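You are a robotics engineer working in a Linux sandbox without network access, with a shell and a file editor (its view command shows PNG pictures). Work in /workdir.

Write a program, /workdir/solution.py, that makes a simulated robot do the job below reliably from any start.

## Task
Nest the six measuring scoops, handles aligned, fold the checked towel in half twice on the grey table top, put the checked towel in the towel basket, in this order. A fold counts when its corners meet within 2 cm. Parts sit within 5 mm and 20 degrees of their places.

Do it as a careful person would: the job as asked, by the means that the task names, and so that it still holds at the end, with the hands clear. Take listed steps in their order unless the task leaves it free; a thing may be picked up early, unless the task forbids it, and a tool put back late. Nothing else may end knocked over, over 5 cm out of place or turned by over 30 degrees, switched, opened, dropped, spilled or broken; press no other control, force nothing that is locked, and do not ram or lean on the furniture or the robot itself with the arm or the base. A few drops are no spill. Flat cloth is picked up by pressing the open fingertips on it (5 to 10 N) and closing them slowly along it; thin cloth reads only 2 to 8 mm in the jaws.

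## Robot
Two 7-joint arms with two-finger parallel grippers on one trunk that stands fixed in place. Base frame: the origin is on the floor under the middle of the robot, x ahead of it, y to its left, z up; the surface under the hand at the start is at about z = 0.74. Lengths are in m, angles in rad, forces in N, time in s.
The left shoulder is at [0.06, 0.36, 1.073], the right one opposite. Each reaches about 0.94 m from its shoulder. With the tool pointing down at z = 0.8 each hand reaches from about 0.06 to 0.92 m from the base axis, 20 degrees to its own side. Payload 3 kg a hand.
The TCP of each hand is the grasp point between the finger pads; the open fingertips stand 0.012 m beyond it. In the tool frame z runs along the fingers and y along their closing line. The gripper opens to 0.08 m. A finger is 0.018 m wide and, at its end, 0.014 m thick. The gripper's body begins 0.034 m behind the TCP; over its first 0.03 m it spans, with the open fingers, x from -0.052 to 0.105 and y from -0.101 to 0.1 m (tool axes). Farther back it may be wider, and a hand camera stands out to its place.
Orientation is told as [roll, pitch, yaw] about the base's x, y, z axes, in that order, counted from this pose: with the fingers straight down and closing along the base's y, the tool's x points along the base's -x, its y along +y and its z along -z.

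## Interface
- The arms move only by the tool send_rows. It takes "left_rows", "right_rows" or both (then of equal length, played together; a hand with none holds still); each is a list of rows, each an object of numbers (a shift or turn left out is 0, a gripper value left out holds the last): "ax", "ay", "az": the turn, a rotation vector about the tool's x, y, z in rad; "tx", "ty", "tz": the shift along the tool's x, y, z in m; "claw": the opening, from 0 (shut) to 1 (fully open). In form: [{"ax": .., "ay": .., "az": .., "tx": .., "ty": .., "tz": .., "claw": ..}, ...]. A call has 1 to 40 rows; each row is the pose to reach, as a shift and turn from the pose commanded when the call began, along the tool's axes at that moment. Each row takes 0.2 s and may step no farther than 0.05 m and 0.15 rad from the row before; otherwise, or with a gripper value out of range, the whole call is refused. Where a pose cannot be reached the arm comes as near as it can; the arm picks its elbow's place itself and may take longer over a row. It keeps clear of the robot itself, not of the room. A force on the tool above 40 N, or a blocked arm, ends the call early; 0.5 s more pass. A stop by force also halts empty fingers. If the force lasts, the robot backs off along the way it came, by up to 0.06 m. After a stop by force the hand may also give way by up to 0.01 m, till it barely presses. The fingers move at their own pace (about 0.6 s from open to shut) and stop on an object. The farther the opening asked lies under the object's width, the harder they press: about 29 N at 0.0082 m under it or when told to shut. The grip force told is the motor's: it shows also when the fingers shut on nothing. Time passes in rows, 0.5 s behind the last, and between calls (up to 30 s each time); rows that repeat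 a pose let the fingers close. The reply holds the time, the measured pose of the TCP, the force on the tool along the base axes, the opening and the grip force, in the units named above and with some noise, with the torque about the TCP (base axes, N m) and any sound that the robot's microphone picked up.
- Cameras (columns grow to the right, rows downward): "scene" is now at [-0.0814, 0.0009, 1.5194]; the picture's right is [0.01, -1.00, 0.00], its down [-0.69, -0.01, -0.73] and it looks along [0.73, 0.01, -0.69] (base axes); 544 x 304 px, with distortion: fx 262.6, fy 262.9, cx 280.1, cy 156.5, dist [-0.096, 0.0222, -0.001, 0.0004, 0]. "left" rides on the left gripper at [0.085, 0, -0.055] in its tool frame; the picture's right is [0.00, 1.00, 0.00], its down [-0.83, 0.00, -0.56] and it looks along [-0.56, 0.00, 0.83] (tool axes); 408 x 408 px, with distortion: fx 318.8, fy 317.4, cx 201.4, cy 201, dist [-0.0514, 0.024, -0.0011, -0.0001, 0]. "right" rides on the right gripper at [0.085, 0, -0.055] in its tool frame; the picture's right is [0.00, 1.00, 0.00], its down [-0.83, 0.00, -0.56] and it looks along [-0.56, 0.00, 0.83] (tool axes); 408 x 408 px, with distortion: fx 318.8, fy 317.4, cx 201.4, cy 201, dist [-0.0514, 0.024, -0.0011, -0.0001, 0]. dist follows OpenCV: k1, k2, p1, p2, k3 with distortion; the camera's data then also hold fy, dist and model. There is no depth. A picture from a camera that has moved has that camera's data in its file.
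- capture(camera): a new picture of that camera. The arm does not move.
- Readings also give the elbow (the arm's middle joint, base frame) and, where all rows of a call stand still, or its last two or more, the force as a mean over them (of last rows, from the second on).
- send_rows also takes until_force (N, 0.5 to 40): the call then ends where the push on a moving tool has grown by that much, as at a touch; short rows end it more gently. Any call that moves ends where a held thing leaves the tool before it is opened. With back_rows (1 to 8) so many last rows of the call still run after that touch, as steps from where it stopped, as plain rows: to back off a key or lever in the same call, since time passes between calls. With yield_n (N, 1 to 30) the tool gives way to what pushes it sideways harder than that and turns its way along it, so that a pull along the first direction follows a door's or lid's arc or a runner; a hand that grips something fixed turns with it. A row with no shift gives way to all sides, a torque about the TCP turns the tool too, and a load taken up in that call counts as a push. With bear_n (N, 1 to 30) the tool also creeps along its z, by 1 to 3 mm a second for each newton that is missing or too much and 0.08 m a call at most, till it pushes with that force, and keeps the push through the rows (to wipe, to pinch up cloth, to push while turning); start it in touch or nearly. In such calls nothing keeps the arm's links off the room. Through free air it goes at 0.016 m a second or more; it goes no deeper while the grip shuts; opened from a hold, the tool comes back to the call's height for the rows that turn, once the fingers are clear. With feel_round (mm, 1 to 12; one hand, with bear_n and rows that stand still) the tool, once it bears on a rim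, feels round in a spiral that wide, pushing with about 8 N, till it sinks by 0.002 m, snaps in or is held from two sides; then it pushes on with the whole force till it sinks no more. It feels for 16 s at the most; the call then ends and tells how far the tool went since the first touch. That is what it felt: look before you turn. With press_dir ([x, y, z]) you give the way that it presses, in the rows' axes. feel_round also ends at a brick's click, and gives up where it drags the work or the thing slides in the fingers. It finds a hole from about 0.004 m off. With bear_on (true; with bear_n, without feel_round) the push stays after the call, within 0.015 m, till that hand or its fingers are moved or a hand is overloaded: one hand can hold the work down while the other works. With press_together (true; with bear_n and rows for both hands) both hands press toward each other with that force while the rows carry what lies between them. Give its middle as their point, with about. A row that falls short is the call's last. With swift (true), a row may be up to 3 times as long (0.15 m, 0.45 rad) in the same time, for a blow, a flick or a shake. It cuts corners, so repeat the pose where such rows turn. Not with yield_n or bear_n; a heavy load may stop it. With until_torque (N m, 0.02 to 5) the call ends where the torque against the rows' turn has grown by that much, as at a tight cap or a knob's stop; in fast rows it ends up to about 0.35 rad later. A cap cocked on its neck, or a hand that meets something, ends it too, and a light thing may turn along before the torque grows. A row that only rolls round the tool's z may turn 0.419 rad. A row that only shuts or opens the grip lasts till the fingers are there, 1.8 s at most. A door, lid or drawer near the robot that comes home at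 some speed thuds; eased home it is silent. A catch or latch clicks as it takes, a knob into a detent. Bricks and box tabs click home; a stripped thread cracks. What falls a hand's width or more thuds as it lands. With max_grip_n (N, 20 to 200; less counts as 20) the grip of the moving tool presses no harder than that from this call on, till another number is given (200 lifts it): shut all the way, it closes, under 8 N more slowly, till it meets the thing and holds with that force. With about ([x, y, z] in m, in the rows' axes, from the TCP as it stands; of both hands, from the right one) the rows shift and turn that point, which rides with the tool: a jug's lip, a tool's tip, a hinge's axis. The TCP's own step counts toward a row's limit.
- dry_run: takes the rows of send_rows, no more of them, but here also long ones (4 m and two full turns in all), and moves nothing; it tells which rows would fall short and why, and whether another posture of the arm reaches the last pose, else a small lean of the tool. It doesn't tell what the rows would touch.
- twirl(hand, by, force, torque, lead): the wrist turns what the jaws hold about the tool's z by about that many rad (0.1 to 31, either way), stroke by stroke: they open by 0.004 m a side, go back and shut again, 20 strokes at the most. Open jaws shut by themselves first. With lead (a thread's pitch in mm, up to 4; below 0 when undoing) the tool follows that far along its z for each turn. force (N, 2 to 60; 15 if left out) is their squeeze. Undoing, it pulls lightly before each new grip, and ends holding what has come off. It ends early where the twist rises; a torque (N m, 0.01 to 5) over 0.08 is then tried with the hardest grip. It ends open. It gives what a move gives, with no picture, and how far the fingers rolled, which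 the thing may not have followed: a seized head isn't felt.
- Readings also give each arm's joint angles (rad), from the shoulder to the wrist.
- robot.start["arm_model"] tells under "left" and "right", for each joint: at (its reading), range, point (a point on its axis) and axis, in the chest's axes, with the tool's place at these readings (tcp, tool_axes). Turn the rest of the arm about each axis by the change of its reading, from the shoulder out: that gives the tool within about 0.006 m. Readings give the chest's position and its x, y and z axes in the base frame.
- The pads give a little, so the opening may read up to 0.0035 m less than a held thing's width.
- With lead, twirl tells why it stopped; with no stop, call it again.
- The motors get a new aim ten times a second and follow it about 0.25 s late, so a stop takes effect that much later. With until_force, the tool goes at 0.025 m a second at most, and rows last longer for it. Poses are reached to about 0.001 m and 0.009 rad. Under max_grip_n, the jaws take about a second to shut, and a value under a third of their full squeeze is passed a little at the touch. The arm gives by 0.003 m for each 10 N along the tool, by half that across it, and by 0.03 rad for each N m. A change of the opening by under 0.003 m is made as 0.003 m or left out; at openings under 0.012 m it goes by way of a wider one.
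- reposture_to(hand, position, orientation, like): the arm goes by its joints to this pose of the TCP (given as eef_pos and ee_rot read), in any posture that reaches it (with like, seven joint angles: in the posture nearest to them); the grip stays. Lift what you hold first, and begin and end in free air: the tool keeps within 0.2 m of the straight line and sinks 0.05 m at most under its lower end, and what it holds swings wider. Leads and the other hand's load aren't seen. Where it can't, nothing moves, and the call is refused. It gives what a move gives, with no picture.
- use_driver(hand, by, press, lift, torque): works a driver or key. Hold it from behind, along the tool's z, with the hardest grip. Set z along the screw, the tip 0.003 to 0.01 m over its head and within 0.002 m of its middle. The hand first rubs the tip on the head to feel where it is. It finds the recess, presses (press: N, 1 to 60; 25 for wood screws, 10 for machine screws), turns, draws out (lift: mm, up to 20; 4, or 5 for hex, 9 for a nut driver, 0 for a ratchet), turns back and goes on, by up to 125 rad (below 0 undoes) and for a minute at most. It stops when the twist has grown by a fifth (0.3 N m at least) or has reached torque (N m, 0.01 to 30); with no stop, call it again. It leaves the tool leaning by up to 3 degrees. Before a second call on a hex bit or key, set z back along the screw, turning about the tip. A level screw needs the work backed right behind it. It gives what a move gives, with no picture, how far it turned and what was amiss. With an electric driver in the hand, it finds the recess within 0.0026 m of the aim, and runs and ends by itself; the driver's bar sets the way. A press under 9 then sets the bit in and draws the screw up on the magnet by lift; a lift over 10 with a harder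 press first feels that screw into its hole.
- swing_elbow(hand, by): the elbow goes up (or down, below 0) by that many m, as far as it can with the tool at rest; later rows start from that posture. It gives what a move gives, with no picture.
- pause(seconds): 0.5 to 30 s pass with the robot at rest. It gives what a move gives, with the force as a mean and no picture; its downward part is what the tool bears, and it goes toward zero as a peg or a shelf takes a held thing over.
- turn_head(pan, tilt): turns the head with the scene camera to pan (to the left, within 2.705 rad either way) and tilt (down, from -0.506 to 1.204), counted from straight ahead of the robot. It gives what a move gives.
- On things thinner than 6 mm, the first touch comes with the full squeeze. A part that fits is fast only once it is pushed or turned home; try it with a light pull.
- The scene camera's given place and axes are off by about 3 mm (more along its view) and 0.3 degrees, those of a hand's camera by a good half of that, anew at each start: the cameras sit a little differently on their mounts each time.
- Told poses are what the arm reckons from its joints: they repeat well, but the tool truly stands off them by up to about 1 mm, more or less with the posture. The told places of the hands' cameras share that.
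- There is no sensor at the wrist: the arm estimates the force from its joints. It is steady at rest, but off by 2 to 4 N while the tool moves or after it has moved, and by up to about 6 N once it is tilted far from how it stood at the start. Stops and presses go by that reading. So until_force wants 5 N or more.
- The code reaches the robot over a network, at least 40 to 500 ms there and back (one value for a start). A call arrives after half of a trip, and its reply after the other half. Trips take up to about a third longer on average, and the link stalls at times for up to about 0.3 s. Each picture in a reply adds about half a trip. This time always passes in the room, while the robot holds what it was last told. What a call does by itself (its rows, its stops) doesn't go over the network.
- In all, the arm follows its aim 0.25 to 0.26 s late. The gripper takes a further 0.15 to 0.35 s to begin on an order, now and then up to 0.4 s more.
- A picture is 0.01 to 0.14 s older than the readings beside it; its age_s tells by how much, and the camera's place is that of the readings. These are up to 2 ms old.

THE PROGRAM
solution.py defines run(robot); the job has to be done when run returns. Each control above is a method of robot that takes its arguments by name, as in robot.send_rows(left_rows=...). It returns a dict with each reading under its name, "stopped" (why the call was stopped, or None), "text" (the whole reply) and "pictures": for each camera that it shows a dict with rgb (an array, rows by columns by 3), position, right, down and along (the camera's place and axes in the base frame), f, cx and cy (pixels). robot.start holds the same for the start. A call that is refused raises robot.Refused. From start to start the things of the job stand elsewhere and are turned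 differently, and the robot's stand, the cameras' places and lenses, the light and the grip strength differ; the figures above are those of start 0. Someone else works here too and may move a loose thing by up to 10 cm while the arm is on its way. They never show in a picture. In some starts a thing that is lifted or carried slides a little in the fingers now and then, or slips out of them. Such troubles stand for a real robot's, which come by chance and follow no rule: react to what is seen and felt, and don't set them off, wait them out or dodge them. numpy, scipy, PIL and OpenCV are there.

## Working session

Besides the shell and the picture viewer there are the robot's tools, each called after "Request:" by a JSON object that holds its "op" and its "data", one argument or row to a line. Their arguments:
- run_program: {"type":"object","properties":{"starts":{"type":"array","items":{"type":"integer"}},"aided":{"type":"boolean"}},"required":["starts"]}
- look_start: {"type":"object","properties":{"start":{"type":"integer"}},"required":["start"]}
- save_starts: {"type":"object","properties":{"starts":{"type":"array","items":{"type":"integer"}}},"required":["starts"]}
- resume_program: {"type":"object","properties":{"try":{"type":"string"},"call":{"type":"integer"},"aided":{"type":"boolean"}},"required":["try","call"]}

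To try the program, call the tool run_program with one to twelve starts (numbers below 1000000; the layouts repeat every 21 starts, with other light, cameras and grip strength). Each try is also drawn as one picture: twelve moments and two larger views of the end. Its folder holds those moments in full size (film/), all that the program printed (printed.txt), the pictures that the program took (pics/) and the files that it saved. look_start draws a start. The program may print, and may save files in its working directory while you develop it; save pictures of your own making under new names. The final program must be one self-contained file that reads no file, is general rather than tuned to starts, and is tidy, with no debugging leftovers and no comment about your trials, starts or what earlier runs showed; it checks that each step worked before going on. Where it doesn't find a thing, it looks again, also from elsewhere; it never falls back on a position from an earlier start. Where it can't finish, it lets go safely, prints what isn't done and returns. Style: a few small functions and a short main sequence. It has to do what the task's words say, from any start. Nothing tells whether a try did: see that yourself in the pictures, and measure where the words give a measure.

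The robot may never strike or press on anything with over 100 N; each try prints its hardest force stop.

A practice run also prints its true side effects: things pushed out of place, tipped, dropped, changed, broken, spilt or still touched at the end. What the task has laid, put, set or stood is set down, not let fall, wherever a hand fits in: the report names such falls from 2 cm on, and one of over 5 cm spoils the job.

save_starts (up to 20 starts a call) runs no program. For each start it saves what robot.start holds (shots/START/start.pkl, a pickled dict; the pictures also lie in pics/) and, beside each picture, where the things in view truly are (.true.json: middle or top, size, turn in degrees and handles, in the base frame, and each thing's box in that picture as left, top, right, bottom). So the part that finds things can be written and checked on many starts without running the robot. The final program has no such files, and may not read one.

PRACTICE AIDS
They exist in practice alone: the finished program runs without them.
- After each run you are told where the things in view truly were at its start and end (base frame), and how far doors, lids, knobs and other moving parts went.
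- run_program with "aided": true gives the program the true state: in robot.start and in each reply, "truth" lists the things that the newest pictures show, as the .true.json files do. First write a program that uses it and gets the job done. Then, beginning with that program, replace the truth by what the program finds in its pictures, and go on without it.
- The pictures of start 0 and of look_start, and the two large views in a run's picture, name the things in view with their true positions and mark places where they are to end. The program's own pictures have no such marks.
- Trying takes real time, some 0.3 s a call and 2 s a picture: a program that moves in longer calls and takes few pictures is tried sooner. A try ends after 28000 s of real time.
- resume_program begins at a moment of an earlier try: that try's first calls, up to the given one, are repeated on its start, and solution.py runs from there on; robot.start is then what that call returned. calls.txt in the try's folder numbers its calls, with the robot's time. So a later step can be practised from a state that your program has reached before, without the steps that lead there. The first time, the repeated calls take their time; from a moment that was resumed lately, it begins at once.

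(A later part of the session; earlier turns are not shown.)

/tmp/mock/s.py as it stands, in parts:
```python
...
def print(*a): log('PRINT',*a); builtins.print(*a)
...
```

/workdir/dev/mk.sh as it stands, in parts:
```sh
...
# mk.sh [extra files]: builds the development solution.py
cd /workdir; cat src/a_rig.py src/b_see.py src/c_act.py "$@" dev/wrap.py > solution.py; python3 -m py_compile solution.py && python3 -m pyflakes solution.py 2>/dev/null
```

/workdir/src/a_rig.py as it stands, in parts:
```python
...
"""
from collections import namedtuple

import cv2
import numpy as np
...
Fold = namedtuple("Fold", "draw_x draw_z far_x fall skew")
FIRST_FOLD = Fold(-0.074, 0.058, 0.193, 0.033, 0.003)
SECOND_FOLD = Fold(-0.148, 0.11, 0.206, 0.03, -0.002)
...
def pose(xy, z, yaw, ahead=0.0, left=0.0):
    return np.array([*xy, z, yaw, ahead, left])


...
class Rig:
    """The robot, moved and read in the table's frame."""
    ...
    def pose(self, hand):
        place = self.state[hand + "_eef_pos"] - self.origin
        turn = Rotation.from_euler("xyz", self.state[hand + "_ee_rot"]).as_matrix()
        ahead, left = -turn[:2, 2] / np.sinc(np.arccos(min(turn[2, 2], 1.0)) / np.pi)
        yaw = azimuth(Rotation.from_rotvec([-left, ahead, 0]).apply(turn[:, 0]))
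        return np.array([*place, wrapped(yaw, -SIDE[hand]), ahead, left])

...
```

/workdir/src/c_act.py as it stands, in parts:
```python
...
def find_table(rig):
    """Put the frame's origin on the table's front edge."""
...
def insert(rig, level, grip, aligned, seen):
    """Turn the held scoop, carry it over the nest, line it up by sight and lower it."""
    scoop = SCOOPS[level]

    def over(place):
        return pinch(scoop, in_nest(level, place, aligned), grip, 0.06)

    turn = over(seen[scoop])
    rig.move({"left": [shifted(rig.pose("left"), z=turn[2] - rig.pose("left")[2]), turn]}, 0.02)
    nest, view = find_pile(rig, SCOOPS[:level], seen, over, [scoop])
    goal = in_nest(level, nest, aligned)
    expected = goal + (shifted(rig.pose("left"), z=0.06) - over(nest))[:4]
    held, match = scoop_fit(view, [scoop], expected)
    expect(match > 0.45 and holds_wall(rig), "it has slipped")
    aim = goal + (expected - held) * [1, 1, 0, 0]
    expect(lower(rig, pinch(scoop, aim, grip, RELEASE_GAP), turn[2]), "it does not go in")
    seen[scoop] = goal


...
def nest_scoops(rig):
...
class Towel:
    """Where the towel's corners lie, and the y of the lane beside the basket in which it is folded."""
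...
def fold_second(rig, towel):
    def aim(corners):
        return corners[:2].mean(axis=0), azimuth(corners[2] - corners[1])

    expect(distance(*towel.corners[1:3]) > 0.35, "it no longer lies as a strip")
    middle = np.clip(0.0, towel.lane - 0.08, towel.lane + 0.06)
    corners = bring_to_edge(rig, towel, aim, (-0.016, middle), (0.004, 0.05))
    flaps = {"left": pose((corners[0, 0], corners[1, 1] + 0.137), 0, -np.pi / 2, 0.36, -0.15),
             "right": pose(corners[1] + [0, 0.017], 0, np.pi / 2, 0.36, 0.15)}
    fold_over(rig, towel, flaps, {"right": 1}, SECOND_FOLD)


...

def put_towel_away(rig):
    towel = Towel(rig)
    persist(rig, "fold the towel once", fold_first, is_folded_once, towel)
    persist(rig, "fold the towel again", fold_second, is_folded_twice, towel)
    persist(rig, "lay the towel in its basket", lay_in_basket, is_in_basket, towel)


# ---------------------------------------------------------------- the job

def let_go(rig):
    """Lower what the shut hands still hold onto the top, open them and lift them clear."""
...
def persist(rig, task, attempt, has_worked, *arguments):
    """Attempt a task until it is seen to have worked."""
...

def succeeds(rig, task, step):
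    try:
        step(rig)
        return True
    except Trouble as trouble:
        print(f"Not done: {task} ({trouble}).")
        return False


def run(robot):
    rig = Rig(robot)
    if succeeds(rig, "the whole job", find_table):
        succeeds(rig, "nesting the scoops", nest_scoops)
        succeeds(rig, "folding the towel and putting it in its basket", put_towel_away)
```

```bash
cd /workdir; for d in runs/039_* runs/038_*; do echo $d $(grep -E "insert (red|blue|purple)" $d/log.txt | awk '{print $4,$8,$(NF-2),"t"$NF}' | tr '\n' ';') '|' $(grep -E "NESTED True [345]" $d/log.txt | python3 -c "
import sys
for l in sys.stdin:
    v=eval(l[l.index('['):]); print([x[3] for x in v[2:]],end=' ')
"); done; grep -n "insert" runs/039_start32/arm.txt | tail -12 | cut -c1-200
```

```text
runs/039_start20 purple 91 -1 t1;red 92 -1 t1;blue 92 9 t1; | [1] [1, 4] [0, 2, 3]
runs/039_start23 purple 91 -1 t1;red 91 -0 t1;blue 91 -1 t0; | [0] [0, 1] [0, 1, 2]
runs/039_start24 purple 86 -1 t1;red 88 -0 t0;blue 93 -2 t1; | [-5] [-5, -2] [-5, -2, 5]
runs/039_start26 purple 91 -0 t0;red 96 -0 t1;blue 89 -1 t1; | [0] [0, 6] [0, 6, 0]
runs/039_start29 purple 90 -0 t0;red 94 -0 t1;blue 90 -1 t1; | [0] [0, 3] [0, 3, 0]
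runs/039_start32 purple 90 0 t0;red 94 0 t0;blue 93 -1 t0; | [0] [0, 9] [0, 9, 4]
runs/039_start35 purple 92 1 t1;red 95 -0 t0;blue 89 -1 t0; | [1] [1, 9] [1, 8, 0]
runs/039_start41 purple 91 0 t0;red 93 -1 t0;blue 93 -0 t3; | [1] [1, 3] [1, 4, 5]
runs/039_start44 purple 89 1 t0;red 89 -1 t1;blue 88 -1 t0; | [-2] [-2, 0] [-2, 0, -2]
runs/039_start47 purple 89 -0 t1;red 93 0 t0;blue 88 -1 t0; | [1] [1, 3] [1, 3, -1]
runs/039_start49 purple 96 4 t3;red 92 1 t1;blue 90 -1 t0; | [1] [1, 1] [1, 1, 1]
runs/039_start52 purple 90 -0 t0;red 93 -0 t0;blue 93 -0 t1; | [-1] [-1, 2] [-1, 2, 5]
runs/038_start12 purple 85 -0 t0;red 84 -1 t1;blue 87 -1 t1; | [-5] [-5, -5] [-5, -5, -5]
runs/038_start13 purple 91 -0 t0;red 94 -1 t0;blue 93 -1 t1; | [-1] [-1, 11] [-1, 11, 4]
runs/038_start14 purple 88 -1 t1;red 94 -0 t1;blue 84 -0 t1; | [0] [0, 7] [0, 7, -6]
runs/038_start15 purple 91 0 t0;red 94 -0 t1;blue 92 -1 t0; | [1] [0, 7] [0, 6, 4]
runs/038_start16 purple 90 -1 t1;red 92 -0 t0;blue 89 -0 t0; | [0] [0, 1] [0, 1, 0]
runs/038_start17 purple 89 -1 t0;red 89 -1 t1;blue 86 -1 t1; | [0] [0, -1] [0, -1, -3]
runs/038_start18 purple 90 -0 t0;red 90 -1 t0;blue 90 -1 t1; | [-1] [-1, 0] [-1, 0, 4]
runs/038_start19 purple 91 -0 t0;red 88 -8 t1;blue 90 -1 t1; | [1] [1, 7] [1, 7, 1]
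runs/038_start2 |
runs/038_start20 |
runs/038_start6 purple 88 -0 t1;red 91 1 t1;blue 84 -1 t1; | [0] [0, 1] [0, 1, -5]
runs/038_start9 purple 91 -0 t1;red 93 0 t0;blue 93 -0 t0; | [1] [1, 3] [1, 3, 7]
53:66 92.8 nest_scoops>add_scoop>insert>lower [0.652, 0.212, 0.862] [0.05, 0.0, 1.58] 0.0035 [-0.9, 0.0, -0.1] [0.26, 0.26, 1.31] [0.513, -0.3, 1.039] [-0.01, 0.0, -3.13] 0.0799 [-0.1, -0.3, 0.0] [0.0
54:67 95.1 nest_scoops>add_scoop>insert>lower [0.652, 0.212, 0.818] [0.05, -0.0, 1.57] 0.0035 [0.5, -1.0, -1.0] [0.28, 0.25, 1.29] [0.513, -0.3, 1.039] [-0.01, 0.0, -3.13] 0.0799 [-0.2, -0.4, 0.0] [0.
66:81 119.6 nest_scoops>add_scoop>insert [0.698, 0.342, 0.865] [0.05, -0.0, 1.57] 0.0041 [-0.6, -0.3, -0.7] [0.29, 0.29, 1.29] [0.513, -0.3, 1.039] [-0.01, 0.0, -3.13] 0.0799 [0.1, 0.8, -1.0] [0.07, -
67:82 121.3 nest_scoops>add_scoop>insert>find_pile [0.648, 0.212, 0.866] [0.05, 0.0, 1.58] 0.0041 [0.5, -1.0, -1.4] [0.26, 0.25, 1.31] [0.513, -0.3, 1.039] [-0.01, 0.0, -3.13] 0.0799 [-0.4, 0.6, -1.8]
68:83 122.4 nest_scoops>add_scoop>insert>find_pile>raise_elbow [0.648, 0.214, 0.865] [0.05, 0.0, 1.58] 0.0041 [-2.0, -0.5, -3.2] [0.26, 0.28, 1.31] [0.513, -0.299, 1.039] [-0.01, 0.0, -3.13] 0.0799 [-
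69:85 123.7 nest_scoops>add_scoop>insert>lower [0.646, 0.213, 0.866] [0.05, 0.0, 1.57] 0.0041 [0.0, -0.4, -0.6] [0.26, 0.28, 1.32] [0.513, -0.299, 1.039] [-0.01, 0.0, -3.13] 0.0799 [0.1, 0.0, -0.8] [0
70:86 126.1 nest_scoops>add_scoop>insert>lower [0.646, 0.213, 0.821] [0.06, 0.0, 1.57] 0.0041 [-0.7, -1.2, 1.5] [0.28, 0.27, 1.3] [0.513, -0.299, 1.039] [-0.01, 0.0, -3.13] 0.0799 [-0.1, 0.0, -1.0] [0
82:100 150.7 nest_scoops>add_scoop>insert [0.605, 0.353, 0.869] [0.05, 0.0, 1.57] 0.0051 [0.7, 0.3, -2.0] [0.24, 0.33, 1.34] [0.513, -0.299, 1.039] [-0.01, 0.0, -3.13] 0.0799 [0.8, -1.8, 1.6] [0.07, -
83:101 152.3 nest_scoops>add_scoop>insert>find_pile [0.643, 0.214, 0.869] [0.05, 0.0, 1.58] 0.0051 [0.0, -0.5, -2.6] [0.26, 0.28, 1.32] [0.513, -0.3, 1.039] [-0.01, 0.0, -3.13] 0.0799 [0.1, -1.3, 1.8]
84:102 153.2 nest_scoops>add_scoop>insert>find_pile>raise_elbow [0.642, 0.214, 0.869] [0.04, 0.0, 1.58] 0.0051 [-0.2, 1.0, -1.6] [0.26, 0.28, 1.32] [0.513, -0.3, 1.039] [-0.01, 0.0, -3.13] 0.0799 [0.0
85:104 154.4 nest_scoops>add_scoop>insert>lower [0.64, 0.211, 0.87] [0.06, -0.0, 1.58] 0.0051 [-1.9, 1.1, -0.7] [0.26, 0.28, 1.32] [0.513, -0.299, 1.039] [-0.01, 0.0, -3.13] 0.0799 [-0.7, -1.4, 1.5] [
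86:105 156.8 nest_scoops>add_scoop>insert>lower [0.64, 0.211, 0.825] [0.04, 0.0, 1.58] 0.0051 [-1.2, -0.4, -2.2] [0.28, 0.27, 1.3] [0.513, -0.299, 1.039] [-0.01, 0.0, -3.13] 0.0799 [-0.6, -0.6, 1.2] [
```

```bash
cd /workdir; cp -r src /tmp/src_039; python3 - <<'E'
import re
p='src/c_act.py'; s=open(p).read()
s=s.replace('''corners[1, 1] + 0.137), 0''','''corners[1, 1] + 0.141), 0''')
s=s.replace('''pose(corners[1] + [0, 0.017], 0, np.pi / 2''','''pose(corners[1] + [0, 0.014], 0, np.pi / 2''')
s=s.replace('''aim = goal + (expected - held) * [1, 1, 0, 0]''','''aim = goal + np.clip((expected - held) * [1, 1, 0, 1], -0.09, 0.09)''')
a=s.index('def put_towel_away'); b=s.index('# ---------------------------------------------------------------- the job')
s=s[:a]+s[b:]
a=s.index('def succeeds')
s=s[:a]+'''def run(robot):
    rig = Rig(robot)
    to_do = ["nest the scoops", "fold the towel twice", "put the towel in its basket"]
    try:
        find_table(rig)
        nest_scoops(rig)
        to_do.pop(0)
        towel = Towel(rig)
        persist(rig, "fold the towel once", fold_first, is_folded_once, towel)
        persist(rig, "fold the towel again", fold_second, is_folded_twice, towel)
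        to_do.pop(0)
        persist(rig, "lay the towel in its basket", lay_in_basket, is_in_basket, towel)
    except Trouble as trouble:
        print(f"Not done: {', '.join(to_do)} ({trouble}).")
        with suppress(Trouble):
            let_go(rig)
'''
open(p,'w').write(s)
p='src/a_rig.py'; s=open(p).read()
s=s.replace('from collections import namedtuple\n','from collections import namedtuple\nfrom contextlib import suppress\n')
s=s.replace('0.193, 0.033, 0.003)','0.193, 0.034, 0.004)')
open(p,'w').write(s)
E
dev/mk.sh; python3 dev/mock.py; python3 dev/tl.py 039 | cut -c1-220; cat dev/tl.py
```

```text
ok 178 calls 361.2000000000001 s
20 F1 [-2,6] [-8,8] | F2 9 [[0,6],[-2,6],[-6,5]] | END 8 [[-4,-6,-4],[1,-7,-2],[1,-2,-5]]
23 F1 [8,7] [3,12] | F2 13 [[0,0],[-3,-1],[-9,9]] | END 10 [[-6,1,-3],[1,0,-2],[1,-6,-5]]
24 F1 [14,3] [-3,5] | F2 19 [[7,3],[0,3],[5,18]] | END 19 [[-13,-1,-5],[-3,-2,-2],[-12,-14,-6]]
26 F1 [0,7] [-5,10] | F2 12 [[-1,3],[-5,3],[-11,2]] | END 8 [[-4,-1,-4],[4,-1,-2],[4,1,-5]]
29 F1 [-4,6] [-10,10] | F2 13 [[-4,7],[-5,7],[-12,2]] | END 9 [[2,-8,-3],[4,-7,-1],[8,-1,-4]]
32 F1 [0,7] [-5,13] | F2 12 [[-1,3],[-7,2],[-11,2]] | END 13 [[-7,-1,-4],[6,-2,-2],[2,2,-5]]
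35 Trying to nest the purple scoop: it is not in the jaws. | F1 [4,3] [-9,6] | F2 9 [[-6,-4],[-4,5],[-8,1]] | END 13 [[0,6,-3],[1,-6,-2],[3,6,-5]]
41 F1 [8,3] [-2,8] | F2 10 [[-2,-5],[-2,2],[-6,4]] | END 9 [[-1,6,-3],[2,-2,-2],[2,1,-5]]
44 F1 [2,7] [-1,12] | Trying to fold the towel again: the left hand cannot reach its place. | Trying to fold the towel again: the left hand cannot reach its place. | F2 14 [[-4,-4],[-6,0],[-13,-3]] | END 11 [[-4,5,-4],[5
47 Trying to nest the red scoop: it is not in the jaws. | F1 [2,8] [1,13] | F2 14 [[-4,-4],[-7,-1],[-13,-3]] | END 11 [[0,4,-3],[7,2,-1],[8,6,-4]]
49 F1 [0,9] [1,14] | F2 14 [[-2,1],[-7,-1],[-13,0]] | END 10 [[-4,0,-4],[6,-1,-2],[5,2,-5]]
52 Trying to nest the orange scoop: the fingers met something. | F1 [4,8] [2,11] | F2 13 [[-4,-1],[-4,-2],[-12,3]] | END 9 [[-1,2,-3],[3,2,-1],[6,-4,-4]]
"""tl.py run : towel errors by stage from the logs (corners relative to c2)"""
import sys,re,glob,numpy as np
for d in sorted(glob.glob('/workdir/runs/%s_start*'%sys.argv[1]),key=lambda s:int(s.split('start')[1])):
    out=[];stage=None;last=None;w=[]
    try: L=open(d+'/log.txt').read().splitlines()
    except: continue
    def sp(c): return int(round(np.linalg.norm(c[:,None]-c[None],axis=-1).max()))
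    for l in L:
        if l.startswith('PRINT'): out.append(l[6:90])
        if l.startswith('DONE'): 
            n=l.split()[1]
            if n in('fold_first','fold_second','lay_in_basket'): stage=n
            if n=='grip_flap': w.append(l.split(' w ')[1])
        m=re.search(r'towel_in .* true (\[\[.*\]\])',l)
        if m:
            c=np.array(eval(m.group(1))); last=c
            if stage=='fold_first': out.append('F1 %s %s'%((c[0]-c[3])[:2].tolist(),(c[1]-c[2])[:2].tolist()))
            if stage=='fold_second': out.append('F2 %d %s'%(sp(c),(c-c[2])[[0,1,3],:2].tolist()))
            if stage=='lay_in_basket': out.append('END %d %s'%(sp(c),(c-c[2])[[0,1,3]].tolist()))
            stage=None
    print(d.split('start')[1],' | '.join(out).replace(', ',','))
```

Request:
{"op": "run_program", "data": {
  "starts": [21,22,25,27,30,33,34,36,37,39,40,44],
  "aided": true
}}

```text
start 21: the program ran to its end; ended at 405 s after 208 calls; force stops 0; side effects: none; picture: runs/041_start21/film.png
truly, at the start (base frame, m): orange measuring scoop middle [0.735, 0.281, 0.769], turned 90.0 degrees; yellow measuring scoop middle [0.835, 0.276, 0.769], turned 90.0 degrees; purple measuring scoop middle [0.785, 0.358, 0.769], turned -90.0 degrees; red measuring scoop middle [0.677, 0.362, 0.769], turned -90.0 degrees; blue measuring scoop middle [0.589, 0.373, 0.768], turned -90.0 degrees; checked towel middle [0.725, -0.074, 0.741], its own corners [[0.55, 0.135, 0.741], [0.577, -0.287, 0.741], [0.893, -0.277, 0.741], [0.866, 0.145, 0.742]], 100% lying open; grey table top top [0.78, -0.06, 0.74], turned -90.0 degrees; towel basket top [0.723, -0.44, 0.744], turned -90.0 degrees; teal measuring scoop middle [0.625, 0.285, 0.769], turned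 90.0 degrees; door lever middle [0.389, 0.622, 1.021], turned to -0.0 degrees (shut 0.0, open 40.0); draining tray middle [0.723, 0.315, 0.747], turned -90.0 degrees
truly, at the end (base frame, m): orange measuring scoop middle [0.626, 0.287, 0.773], turned 91.0 degrees; yellow measuring scoop middle [0.626, 0.289, 0.777], turned 89.0 degrees; purple measuring scoop middle [0.626, 0.289, 0.781], turned 89.0 degrees; red measuring scoop middle [0.624, 0.292, 0.784], turned 92.0 degrees; blue measuring scoop middle [0.624, 0.291, 0.788], turned 91.0 degrees; checked towel middle [0.724, -0.429, 0.749], its own corners [[0.616, -0.364, 0.748], [0.627, -0.366, 0.75], [0.622, -0.364, 0.752], [0.622, -0.357, 0.745]], 27% lying open; grey table top top [0.78, -0.06, 0.74], turned -90.0 degrees; towel basket top [0.723, -0.44, 0.744], turned -90.0 degrees; teal measuring scoop middle [0.625, 0.285, 0.769], turned 90.0 degrees; draining tray middle [0.723, 0.315, 0.747], turned -90.0 degrees; door lever middle [0.389, 0.622, 1.021], turned to -0.0 degrees (shut 0.0, open 40.0); towel basket middle [0.723, -0.44, 0.76], turned -90.0 degrees
truly, parts that move: door lever turns from 0 (shut) to 40 (open) degrees: -0 at the start, -0 to -0 on the way, -0 at the end

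start 22: the program ran to its end; ended at 407 s after 225 calls; force stops 0; side effects: none; picture: runs/041_start22/film.png
truly, at the start (base frame, m): orange measuring scoop middle [0.735, 0.231, 0.769], turned 90.0 degrees; yellow measuring scoop middle [0.835, 0.226, 0.769], turned 90.0 degrees; purple measuring scoop middle [0.785, 0.308, 0.769], turned -90.0 degrees; red measuring scoop middle [0.677, 0.312, 0.769], turned -90.0 degrees; blue measuring scoop middle [0.589, 0.323, 0.768], turned -90.0 degrees; checked towel middle [0.723, -0.104, 0.741], its own corners [[0.556, 0.112, 0.741], [0.567, -0.311, 0.741], [0.883, -0.314, 0.741], [0.872, 0.11, 0.742]], 100% lying open; grey table top top [0.78, -0.11, 0.74], turned -90.0 degrees; towel basket top [0.723, -0.49, 0.744], turned -90.0 degrees; teal measuring scoop middle [0.625, 0.235, 0.769], turned 90.0 degrees; door lever middle [0.389, 0.572, 1.021], turned to -0.0 degrees (shut 0.0, open 40.0); draining tray middle [0.723, 0.265, 0.747], turned -90.0 degrees
truly, at the end (base frame, m): orange measuring scoop middle [0.626, 0.237, 0.773], turned 87.0 degrees; yellow measuring scoop middle [0.627, 0.238, 0.777], turned 87.0 degrees; purple measuring scoop middle [0.625, 0.238, 0.781], turned 91.0 degrees; red measuring scoop middle [0.625, 0.242, 0.784], turned 90.0 degrees; blue measuring scoop middle [0.625, 0.241, 0.788], turned 91.0 degrees; checked towel middle [0.726, -0.488, 0.748], its own corners [[0.625, -0.413, 0.747], [0.627, -0.421, 0.748], [0.626, -0.416, 0.75], [0.628, -0.415, 0.745]], 27% lying open; grey table top top [0.78, -0.11, 0.74], turned -90.0 degrees; towel basket top [0.723, -0.49, 0.744], turned -90.0 degrees; teal measuring scoop middle [0.625, 0.235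, 0.769], turned 90.0 degrees; draining tray middle [0.723, 0.265, 0.747], turned -90.0 degrees; door lever middle [0.389, 0.572, 1.021], turned to -0.0 degrees (shut 0.0, open 40.0); towel basket middle [0.723, -0.49, 0.76], turned -90.0 degrees
truly, parts that move: door lever turns from 0 (shut) to 40 (open) degrees: -0 at the start, -0 to -0 on the way, -0 at the end
Trying to nest the orange scoop: stopped in row 5 (left hand): the held thing left the tool; the commanded pose is now the measured one.

start 25: the program ran to its end; ended at 393 s after 210 calls; force stops 0; side effects: none; picture: runs/041_start25/film.png
truly, at the start (base frame, m): orange measuring scoop middle [0.735, 0.231, 0.769], turned 90.0 degrees; yellow measuring scoop middle [0.835, 0.226, 0.769], turned 90.0 degrees; purple measuring scoop middle [0.785, 0.308, 0.769], turned -90.0 degrees; red measuring scoop middle [0.677, 0.312, 0.769], turned -90.0 degrees; blue measuring scoop middle [0.589, 0.323, 0.768], turned -90.0 degrees; checked towel middle [0.704, -0.132, 0.741], its own corners [[0.529, 0.077, 0.741], [0.556, -0.345, 0.741], [0.872, -0.335, 0.741], [0.845, 0.087, 0.742]], 100% lying open; grey table top top [0.78, -0.11, 0.74], turned -90.0 degrees; towel basket top [0.723, -0.49, 0.744], turned -90.0 degrees; door lever middle [0.389, 0.572, 1.021], turned to -0.0 degrees (shut 0.0, open 40.0); teal measuring scoop middle [0.625, 0.235, 0.769], turned 90.0 degrees; draining tray middle [0.723, 0.265, 0.747], turned -90.0 degrees; door middle [0.1, 0.572, 0.999], turned to 0.0 degrees (shut 0.0, open 100.0)
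truly, at the end (base frame, m): orange measuring scoop middle [0.625, 0.237, 0.773], turned 90.0 degrees; yellow measuring scoop middle [0.626, 0.238, 0.777], turned 90.0 degrees; purple measuring scoop middle [0.626, 0.239, 0.781], turned 90.0 degrees; red measuring scoop middle [0.625, 0.24, 0.784], turned 90.0 degrees; blue measuring scoop middle [0.626, 0.241, 0.788], turned 90.0 degrees; checked towel middle [0.729, -0.487, 0.749], its own corners [[0.623, -0.411, 0.746], [0.631, -0.415, 0.749], [0.629, -0.418, 0.75], [0.631, -0.416, 0.745]], 26% lying open; grey table top top [0.78, -0.11, 0.74], turned -90.0 degrees; towel basket top [0.723, -0.49, 0.744], turned -90.0 degrees; teal measuring scoop middle [0.625, 0.235, 0.769], turned 90.0 degrees; draining tray middle [0.723, 0.265, 0.747], turned -90.0 degrees; door lever middle [0.389, 0.572, 1.021], turned to -0.0 degrees (shut 0.0, open 40.0); towel basket middle [0.723, -0.49, 0.76], turned -90.0 degrees
truly, parts that move: door lever turns from 0 (shut) to 40 (open) degrees: -0 at the start, -0 to -0 on the way, -0 at the end; door turns from 0 (shut) to 100 (open) degrees: 0 at the start, 0 to 0 on the way, 0 at the end

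start 27: the program ran to its end; ended at 180 s after 119 calls; force stops 0; side effects: none; picture: runs/041_start27/film.png
truly, at the start (base frame, m): orange measuring scoop middle [0.735, 0.331, 0.769], turned 90.0 degrees; yellow measuring scoop middle [0.835, 0.327, 0.769], turned 90.0 degrees; purple measuring scoop middle [0.785, 0.408, 0.769], turned -90.0 degrees; red measuring scoop middle [0.677, 0.412, 0.769], turned -90.0 degrees; blue measuring scoop middle [0.589, 0.423, 0.768], turned -90.0 degrees; checked towel middle [0.699, -0.012, 0.741], its own corners [[0.515, 0.189, 0.741], [0.561, -0.232, 0.741], [0.877, -0.207, 0.741], [0.83, 0.214, 0.742]], 100% lying open; grey table top top [0.78, -0.01, 0.74], turned -90.0 degrees; towel basket top [0.723, -0.39, 0.744], turned -90.0 degrees; teal measuring scoop middle [0.625, 0.336, 0.769], turned 90.0 degrees; draining tray middle [0.723, 0.365, 0.747], turned -90.0 degrees; door lever middle [0.389, 0.672, 1.021], turned to -0.0 degrees (shut 0.0, open 40.0)
truly, at the end (base frame, m): orange measuring scoop middle [0.625, 0.336, 0.773], turned 89.0 degrees; yellow measuring scoop middle [0.628, 0.339, 0.777], turned 86.0 degrees; purple measuring scoop middle [0.75, 0.414, 0.765], turned -53.0 degrees; red measuring scoop middle [0.665, 0.398, 0.758], turned -91.0 degrees; blue measuring scoop middle [0.589, 0.423, 0.768], turned -90.0 degrees; checked towel middle [0.699, -0.012, 0.741], its own corners [[0.515, 0.189, 0.741], [0.561, -0.232, 0.741], [0.877, -0.207, 0.741], [0.83, 0.214, 0.742]], 100% lying open; grey table top top [0.78, -0.01, 0.74], turned -90.0 degrees; towel basket top [0.723, -0.39, 0.744], turned -90.0 degrees; teal measuring scoop middle [0.625,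 0.336, 0.769], turned 90.0 degrees; draining tray middle [0.723, 0.365, 0.747], turned -90.0 degrees; towel basket middle [0.723, -0.39, 0.76], turned -90.0 degrees
truly, parts that move: door lever turns from 0 (shut) to 40 (open) degrees: -0 at the start, -0 to -0 on the way, -0 at the end
Trying to nest the purple scoop: stopped in row 29 (left hand): the held thing left the tool; the commanded pose is now the measured one.
Trying to nest the purple scoop: the purple scoop is nowhere to be seen upright.
Trying to nest the purple scoop: the purple scoop is nowhere to be seen upright.
Trying to nest the purple scoop: the purple scoop is nowhere to be seen upright.
Not done: nest the scoops, fold the towel twice, put the towel in its basket (could not nest the purple scoop).

start 30: the program ran to its end; ended at 455 s after 241 calls; force stops 0; side effects: none; picture: runs/041_start30/film.png
truly, at the start (base frame, m): orange measuring scoop middle [0.735, 0.331, 0.769], turned 90.0 degrees; yellow measuring scoop middle [0.835, 0.326, 0.769], turned 90.0 degrees; purple measuring scoop middle [0.785, 0.408, 0.769], turned -90.0 degrees; red measuring scoop middle [0.677, 0.412, 0.769], turned -90.0 degrees; blue measuring scoop middle [0.589, 0.423, 0.768], turned -90.0 degrees; checked towel middle [0.691, 0.009, 0.741], its own corners [[0.515, 0.217, 0.741], [0.544, -0.205, 0.741], [0.86, -0.193, 0.741], [0.831, 0.229, 0.742]], 100% lying open; grey table top top [0.78, -0.01, 0.74], turned -90.0 degrees; towel basket top [0.723, -0.39, 0.744], turned -90.0 degrees; teal measuring scoop middle [0.625, 0.335, 0.769], turned 90.0 degrees; door lever middle [0.389, 0.672, 1.021], turned to -0.0 degrees (shut 0.0, open 40.0); draining tray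 middle [0.723, 0.365, 0.747], turned -90.0 degrees; towel basket middle [0.723, -0.39, 0.76], turned -90.0 degrees
truly, at the end (base frame, m): orange measuring scoop middle [0.625, 0.337, 0.773], turned 90.0 degrees; yellow measuring scoop middle [0.626, 0.338, 0.777], turned 88.0 degrees; purple measuring scoop middle [0.625, 0.339, 0.781], turned 90.0 degrees; red measuring scoop middle [0.624, 0.342, 0.784], turned 90.0 degrees; blue measuring scoop middle [0.622, 0.342, 0.788], turned 95.0 degrees; checked towel middle [0.722, -0.389, 0.749], its own corners [[0.625, -0.312, 0.747], [0.627, -0.321, 0.749], [0.624, -0.316, 0.75], [0.629, -0.314, 0.745]], 27% lying open; grey table top top [0.78, -0.01, 0.74], turned -90.0 degrees; towel basket top [0.723, -0.39, 0.744], turned -90.0 degrees; teal measuring scoop middle [0.625, 0.335, 0.769], turned 90.0 degrees; draining tray middle [0.723, 0.365, 0.747], turned -90.0 degrees; door lever middle [0.389, 0.672, 1.021], turned to -0.0 degrees (shut 0.0, open 40.0); towel basket middle [0.723, -0.39, 0.76], turned -90.0 degrees
truly, parts that move: door lever turns from 0 (shut) to 40 (open) degrees: -0 at the start, -0 to -0 on the way, -0 at the end
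Trying to nest the purple scoop: the fingers met something.

start 33: the program ran to its end; ended at 433 s after 226 calls; force stops 0; side effects: none; picture: runs/041_start33/film.png
truly, at the start (base frame, m): orange measuring scoop middle [0.735, 0.231, 0.769], turned 90.0 degrees; yellow measuring scoop middle [0.835, 0.226, 0.769], turned 90.0 degrees; purple measuring scoop middle [0.785, 0.308, 0.769], turned -90.0 degrees; red measuring scoop middle [0.677, 0.312, 0.769], turned -90.0 degrees; blue measuring scoop middle [0.589, 0.323, 0.768], turned -90.0 degrees; checked towel middle [0.718, -0.133, 0.741], its own corners [[0.541, 0.075, 0.741], [0.572, -0.348, 0.741], [0.888, -0.335, 0.741], [0.857, 0.087, 0.742]], 100% lying open; grey table top top [0.78, -0.11, 0.74], turned -90.0 degrees; towel basket top [0.723, -0.49, 0.744], turned -90.0 degrees; teal measuring scoop middle [0.625, 0.235, 0.769], turned 90.0 degrees; door lever middle [0.389, 0.572, 1.021], turned to -0.0 degrees (shut 0.0, open 40.0); draining tray middle [0.723, 0.265, 0.747], turned -90.0 degrees
truly, at the end (base frame, m): orange measuring scoop middle [0.626, 0.238, 0.773], turned 88.0 degrees; yellow measuring scoop middle [0.624, 0.238, 0.777], turned 93.0 degrees; purple measuring scoop middle [0.626, 0.239, 0.781], turned 89.0 degrees; red measuring scoop middle [0.624, 0.242, 0.784], turned 92.0 degrees; blue measuring scoop middle [0.627, 0.242, 0.788], turned 89.0 degrees; checked towel middle [0.728, -0.487, 0.749], its own corners [[0.632, -0.408, 0.747], [0.631, -0.416, 0.748], [0.628, -0.413, 0.75], [0.636, -0.41, 0.745]], 26% lying open; grey table top top [0.78, -0.11, 0.74], turned -90.0 degrees; towel basket top [0.723, -0.49, 0.744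], turned -90.0 degrees; teal measuring scoop middle [0.625, 0.235, 0.769], turned 90.0 degrees; draining tray middle [0.723, 0.265, 0.747], turned -90.0 degrees; door lever middle [0.389, 0.572, 1.021], turned to -0.0 degrees (shut 0.0, open 40.0); towel basket middle [0.723, -0.49, 0.76], turned -90.0 degrees
truly, parts that move: door lever turns from 0 (shut) to 40 (open) degrees: -0 at the start, -0 to -0 on the way, -0 at the end
Trying to nest the purple scoop: it is not in the jaws.

start 34: the program ran to its end; ended at 398 s after 208 calls; force stops 0; side effects: none; picture: runs/041_start34/film.png
truly, at the start (base frame, m): orange measuring scoop middle [0.735, 0.281, 0.769], turned 90.0 degrees; yellow measuring scoop middle [0.835, 0.277, 0.769], turned 90.0 degrees; purple measuring scoop middle [0.785, 0.358, 0.769], turned -90.0 degrees; red measuring scoop middle [0.677, 0.362, 0.769], turned -90.0 degrees; blue measuring scoop middle [0.589, 0.373, 0.768], turned -90.0 degrees; checked towel middle [0.713, -0.083, 0.741], its own corners [[0.537, 0.126, 0.741], [0.566, -0.297, 0.741], [0.882, -0.285, 0.741], [0.853, 0.137, 0.742]], 100% lying open; grey table top top [0.78, -0.06, 0.74], turned -90.0 degrees; towel basket top [0.723, -0.44, 0.744], turned -90.0 degrees; door lever middle [0.389, 0.622, 1.021], turned to -0.0 degrees (shut 0.0, open 40.0); teal measuring scoop middle [0.625, 0.286, 0.769], turned 90.0 degrees; draining tray middle [0.723, 0.315, 0.747], turned -90.0 degrees; towel basket middle [0.723, -0.44, 0.76], turned -90.0 degrees
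truly, at the end (base frame, m): orange measuring scoop middle [0.627, 0.287, 0.773], turned 87.0 degrees; yellow measuring scoop middle [0.625, 0.289, 0.777], turned 89.0 degrees; purple measuring scoop middle [0.628, 0.289, 0.781], turned 86.0 degrees; red measuring scoop middle [0.625, 0.292, 0.784], turned 90.0 degrees; blue measuring scoop middle [0.625, 0.292, 0.788], turned 91.0 degrees; checked towel middle [0.729, -0.435, 0.748], its own corners [[0.625, -0.365, 0.746], [0.634, -0.366, 0.748], [0.628, -0.365, 0.749], [0.633, -0.36, 0.745]], 27% lying open; grey table top top [0.78, -0.06, 0.74], turned -90.0 degrees; towel basket top [0.723, -0.44, 0.744], turned -90.0 degrees; teal measuring scoop middle [0.625, 0.286, 0.769], turned 90.0 degrees; draining tray middle [0.723, 0.315, 0.747], turned -90.0 degrees; door lever middle [0.389, 0.622, 1.021], turned to -0.0 degrees (shut 0.0, open 40.0); towel basket middle [0.723, -0.44, 0.76], turned -90.0 degrees
truly, parts that move: door lever turns from 0 (shut) to 40 (open) degrees: -0 at the start, -0 to -0 on the way, -0 at the end

start 36: the program ran to its end; ended at 397 s after 208 calls; force stops 0; side effects: none; picture: runs/041_start36/film.png
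truly, at the start (base frame, m): orange measuring scoop middle [0.735, 0.281, 0.769], turned 90.0 degrees; yellow measuring scoop middle [0.835, 0.276, 0.769], turned 90.0 degrees; purple measuring scoop middle [0.785, 0.358, 0.769], turned -90.0 degrees; red measuring scoop middle [0.677, 0.362, 0.769], turned -90.0 degrees; blue measuring scoop middle [0.589, 0.373, 0.768], turned -90.0 degrees; checked towel middle [0.733, -0.043, 0.741], its own corners [[0.551, 0.16, 0.741], [0.592, -0.261, 0.741], [0.908, -0.241, 0.741], [0.867, 0.181, 0.742]], 100% lying open; grey table top top [0.78, -0.06, 0.74], turned -90.0 degrees; towel basket top [0.723, -0.44, 0.744], turned -90.0 degrees; door lever middle [0.389, 0.622, 1.021], turned to -0.0 degrees (shut 0.0, open 40.0); teal measuring scoop middle [0.625, 0.285, 0.769], turned 90.0 degrees; draining tray middle [0.723, 0.315, 0.747], turned -90.0 degrees
truly, at the end (base frame, m): orange measuring scoop middle [0.621, 0.288, 0.773], turned 96.0 degrees; yellow measuring scoop middle [0.624, 0.288, 0.777], turned 92.0 degrees; purple measuring scoop middle [0.624, 0.289, 0.781], turned 92.0 degrees; red measuring scoop middle [0.625, 0.291, 0.784], turned 91.0 degrees; blue measuring scoop middle [0.625, 0.29, 0.788], turned 91.0 degrees; checked towel middle [0.732, -0.435, 0.749], its own corners [[0.627, -0.367, 0.747], [0.629, -0.366, 0.748], [0.628, -0.366, 0.75], [0.631, -0.371, 0.745]], 27% lying open; grey table top top [0.78, -0.06, 0.74], turned -90.0 degrees; towel basket top [0.723, -0.44, 0.744], turned -90.0 degrees; teal measuring scoop middle [0.625, 0.285, 0.769], turned 90.0 degrees; draining tray middle [0.723, 0.315, 0.747], turned -90.0 degrees; door lever middle [0.389, 0.622, 1.021],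 turned to -0.0 degrees (shut 0.0, open 40.0); towel basket middle [0.723, -0.44, 0.76], turned -90.0 degrees
truly, parts that move: door lever turns from 0 (shut) to 40 (open) degrees: -0 at the start, -0 to -0 on the way, -0 at the end

start 37: the program ran to its end; ended at 411 s after 208 calls; force stops 0; side effects: none; picture: runs/041_start37/film.png
truly, at the start (base frame, m): orange measuring scoop middle [0.735, 0.281, 0.769], turned 90.0 degrees; yellow measuring scoop middle [0.835, 0.276, 0.769], turned 90.0 degrees; purple measuring scoop middle [0.785, 0.358, 0.769], turned -90.0 degrees; red measuring scoop middle [0.677, 0.362, 0.769], turned -90.0 degrees; blue measuring scoop middle [0.589, 0.373, 0.768], turned -90.0 degrees; checked towel middle [0.732, -0.063, 0.741], its own corners [[0.587, 0.168, 0.741], [0.557, -0.254, 0.741], [0.871, -0.287, 0.741], [0.902, 0.135, 0.742]], 100% lying open; grey table top top [0.78, -0.06, 0.74], turned -90.0 degrees; towel basket top [0.723, -0.44, 0.744], turned -90.0 degrees; door lever middle [0.389, 0.622, 1.021], turned to -0.0 degrees (shut 0.0, open 40.0); teal measuring scoop middle [0.625, 0.285, 0.769], turned 90.0 degrees; draining tray middle [0.723, 0.315, 0.747], turned -90.0 degrees
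truly, at the end (base frame, m): orange measuring scoop middle [0.624, 0.286, 0.773], turned 94.0 degrees; yellow measuring scoop middle [0.625, 0.289, 0.777], turned 90.0 degrees; purple measuring scoop middle [0.626, 0.289, 0.781], turned 90.0 degrees; red measuring scoop middle [0.625, 0.292, 0.784], turned 91.0 degrees; blue measuring scoop middle [0.625, 0.292, 0.788], turned 90.0 degrees; checked towel middle [0.726, -0.432, 0.749], its own corners [[0.62, -0.364, 0.746], [0.631, -0.362, 0.748], [0.626, -0.361, 0.75], [0.627, -0.362, 0.745]], 26% lying open; grey table top top [0.78, -0.06, 0.74], turned -90.0 degrees; towel basket top [0.723, -0.44, 0.744], turned -90.0 degrees; teal measuring scoop middle [0.625, 0.285, 0.769], turned 90.0 degrees; draining tray middle [0.723, 0.315, 0.747], turned -90.0 degrees; door lever middle [0.389, 0.622, 1.021], turned to -0.0 degrees (shut 0.0, open 40.0); towel basket middle [0.723, -0.44, 0.76], turned -90.0 degrees
truly, parts that move: door lever turns from 0 (shut) to 40 (open) degrees: -0 at the start, -0 to -0 on the way, -0 at the end

start 39: the program ran to its end; ended at 398 s after 208 calls; force stops 0; side effects: none; picture: runs/041_start39/film.png
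truly, at the start (base frame, m): orange measuring scoop middle [0.735, 0.281, 0.769], turned 90.0 degrees; yellow measuring scoop middle [0.835, 0.277, 0.769], turned 90.0 degrees; purple measuring scoop middle [0.785, 0.358, 0.769], turned -90.0 degrees; red measuring scoop middle [0.677, 0.362, 0.769], turned -90.0 degrees; blue measuring scoop middle [0.589, 0.373, 0.768], turned -90.0 degrees; checked towel middle [0.707, -0.066, 0.741], its own corners [[0.516, 0.129, 0.741], [0.577, -0.29, 0.741], [0.891, -0.255, 0.741], [0.83, 0.164, 0.742]], 100% lying open; grey table top top [0.78, -0.06, 0.74], turned -90.0 degrees; towel basket top [0.723, -0.44, 0.744], turned -90.0 degrees; teal measuring scoop middle [0.625, 0.286, 0.769], turned 90.0 degrees; door lever middle [0.389, 0.622, 1.021], turned to -0.0 degrees (shut 0.0, open 40.0); draining tray middle [0.723, 0.315, 0.747], turned -90.0 degrees
truly, at the end (base frame, m): orange measuring scoop middle [0.625, 0.287, 0.773], turned 90.0 degrees; yellow measuring scoop middle [0.625, 0.289, 0.777], turned 89.0 degrees; purple measuring scoop middle [0.624, 0.288, 0.781], turned 91.0 degrees; red measuring scoop middle [0.624, 0.292, 0.784], turned 91.0 degrees; blue measuring scoop middle [0.625, 0.292, 0.788], turned 91.0 degrees; checked towel middle [0.729, -0.441, 0.749], its own corners [[0.632, -0.363, 0.747], [0.632, -0.37, 0.748], [0.631, -0.364, 0.75], [0.636, -0.362, 0.745]], 27% lying open; grey table top top [0.78, -0.06, 0.74], turned -90.0 degrees; towel basket top [0.723, -0.44, 0.744], turned -90.0 degrees; teal measuring scoop middle [0.625, 0.286, 0.769], turned 90.0 degrees; draining tray middle [0.723, 0.315, 0.747], turned -90.0 degrees; door lever middle [0.389, 0.622, 1.021],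 turned to -0.0 degrees (shut 0.0, open 40.0); towel basket middle [0.723, -0.44, 0.76], turned -90.0 degrees
truly, parts that move: door lever turns from 0 (shut) to 40 (open) degrees: -0 at the start, -0 to -0 on the way, -0 at the end

start 40: the program ran to its end; ended at 406 s after 211 calls; force stops 0; side effects: none; picture: runs/041_start40/film.png
truly, at the start (base frame, m): orange measuring scoop middle [0.735, 0.281, 0.769], turned 90.0 degrees; yellow measuring scoop middle [0.835, 0.276, 0.769], turned 90.0 degrees; purple measuring scoop middle [0.785, 0.358, 0.769], turned -90.0 degrees; red measuring scoop middle [0.677, 0.362, 0.769], turned -90.0 degrees; blue measuring scoop middle [0.589, 0.373, 0.768], turned -90.0 degrees; checked towel middle [0.765, -0.077, 0.741], its own corners [[0.599, 0.139, 0.741], [0.609, -0.284, 0.741], [0.925, -0.287, 0.741], [0.915, 0.136, 0.742]], 100% lying open; grey table top top [0.78, -0.06, 0.74], turned -90.0 degrees; towel basket top [0.723, -0.44, 0.744], turned -90.0 degrees; door lever middle [0.389, 0.622, 1.021], turned to -0.0 degrees (shut 0.0, open 40.0); teal measuring scoop middle [0.625, 0.285, 0.769], turned 90.0 degrees; draining tray middle [0.723, 0.315, 0.747], turned -90.0 degrees
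truly, at the end (base frame, m): orange measuring scoop middle [0.624, 0.287, 0.773], turned 93.0 degrees; yellow measuring scoop middle [0.624, 0.289, 0.777], turned 91.0 degrees; purple measuring scoop middle [0.626, 0.29, 0.781], turned 91.0 degrees; red measuring scoop middle [0.628, 0.291, 0.784], turned 86.0 degrees; blue measuring scoop middle [0.623, 0.291, 0.788], turned 93.0 degrees; checked towel middle [0.725, -0.44, 0.748], its own corners [[0.623, -0.364, 0.747], [0.629, -0.371, 0.748], [0.628, -0.365, 0.75], [0.625, -0.365, 0.745]], 26% lying open; grey table top top [0.78, -0.06, 0.74], turned -90.0 degrees; towel basket top [0.723, -0.44, 0.744], turned -90.0 degrees; teal measuring scoop middle [0.625, 0.285, 0.769], turned 90.0 degrees; draining tray middle [0.723, 0.315, 0.747], turned -90.0 degrees; door lever middle [0.389, 0.622, 1.021], turned to -0.0 degrees (shut 0.0, open 40.0); towel basket middle [0.723, -0.44, 0.76], turned -90.0 degrees
truly, parts that move: door lever turns from 0 (shut) to 40 (open) degrees: -0 at the start, -0 to -0 on the way, -0 at the end

start 44: the program ran to its end; ended at 227 s after 145 calls; force stops 0; side effects: none; picture: runs/041_start44/film.png
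truly, at the start (base frame, m): orange measuring scoop middle [0.735, 0.231, 0.769], turned 90.0 degrees; yellow measuring scoop middle [0.835, 0.226, 0.769], turned 90.0 degrees; purple measuring scoop middle [0.785, 0.308, 0.769], turned -90.0 degrees; red measuring scoop middle [0.677, 0.312, 0.769], turned -90.0 degrees; blue measuring scoop middle [0.589, 0.323, 0.768], turned -90.0 degrees; checked towel middle [0.782, -0.121, 0.741], its own corners [[0.616, 0.095, 0.741], [0.626, -0.328, 0.741], [0.942, -0.331, 0.741], [0.932, 0.092, 0.742]], 100% lying open; grey table top top [0.78, -0.11, 0.74], turned -90.0 degrees; towel basket top [0.723, -0.49, 0.744], turned -90.0 degrees; teal measuring scoop middle [0.625, 0.235, 0.769], turned 90.0 degrees; draining tray middle [0.723, 0.265, 0.747], turned -90.0 degrees; door lever middle [0.389, 0.572, 1.021], turned to -0.0 degrees (shut 0.0, open 40.0)
truly, at the end (base frame, m): orange measuring scoop middle [0.626, 0.237, 0.773], turned 90.0 degrees; yellow measuring scoop middle [0.625, 0.239, 0.777], turned 90.0 degrees; purple measuring scoop middle [0.625, 0.239, 0.781], turned 90.0 degrees; red measuring scoop middle [0.641, 0.256, 0.83], turned 68.0 degrees; blue measuring scoop middle [0.589, 0.323, 0.768], turned -90.0 degrees; checked towel middle [0.782, -0.121, 0.741], its own corners [[0.616, 0.095, 0.741], [0.626, -0.328, 0.741], [0.942, -0.331, 0.741], [0.932, 0.092, 0.742]], 100% lying open; grey table top top [0.78, -0.11, 0.74], turned -90.0 degrees; towel basket top [0.723, -0.49, 0.744], turned -90.0 degrees; teal measuring scoop middle [0.625, 0.235, 0.769], turned 90.0 degrees; draining tray middle [0.723, 0.265, 0.747], turned -90.0 degrees; towel basket middle [0.723, -0.49, 0.76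], turned -90.0 degrees; door lever middle [0.389, 0.572, 1.021], turned to -0.0 degrees (shut 0.0, open 40.0)
truly, parts that move: door lever turns from 0 (shut) to 40 (open) degrees: -0 at the start, -0 to -0 on the way, -0 at the end
Trying to nest the red scoop: stopped in row 5 (left hand): the held thing left the tool; the commanded pose is now the measured one.
Trying to nest the red scoop: the red scoop is nowhere to be seen upright.
Trying to nest the red scoop: the red scoop is nowhere to be seen upright.
Trying to nest the red scoop: the red scoop is nowhere to be seen upright.
Not done: nest the scoops, fold the towel twice, put the towel in its basket (could not nest the red scoop).
```

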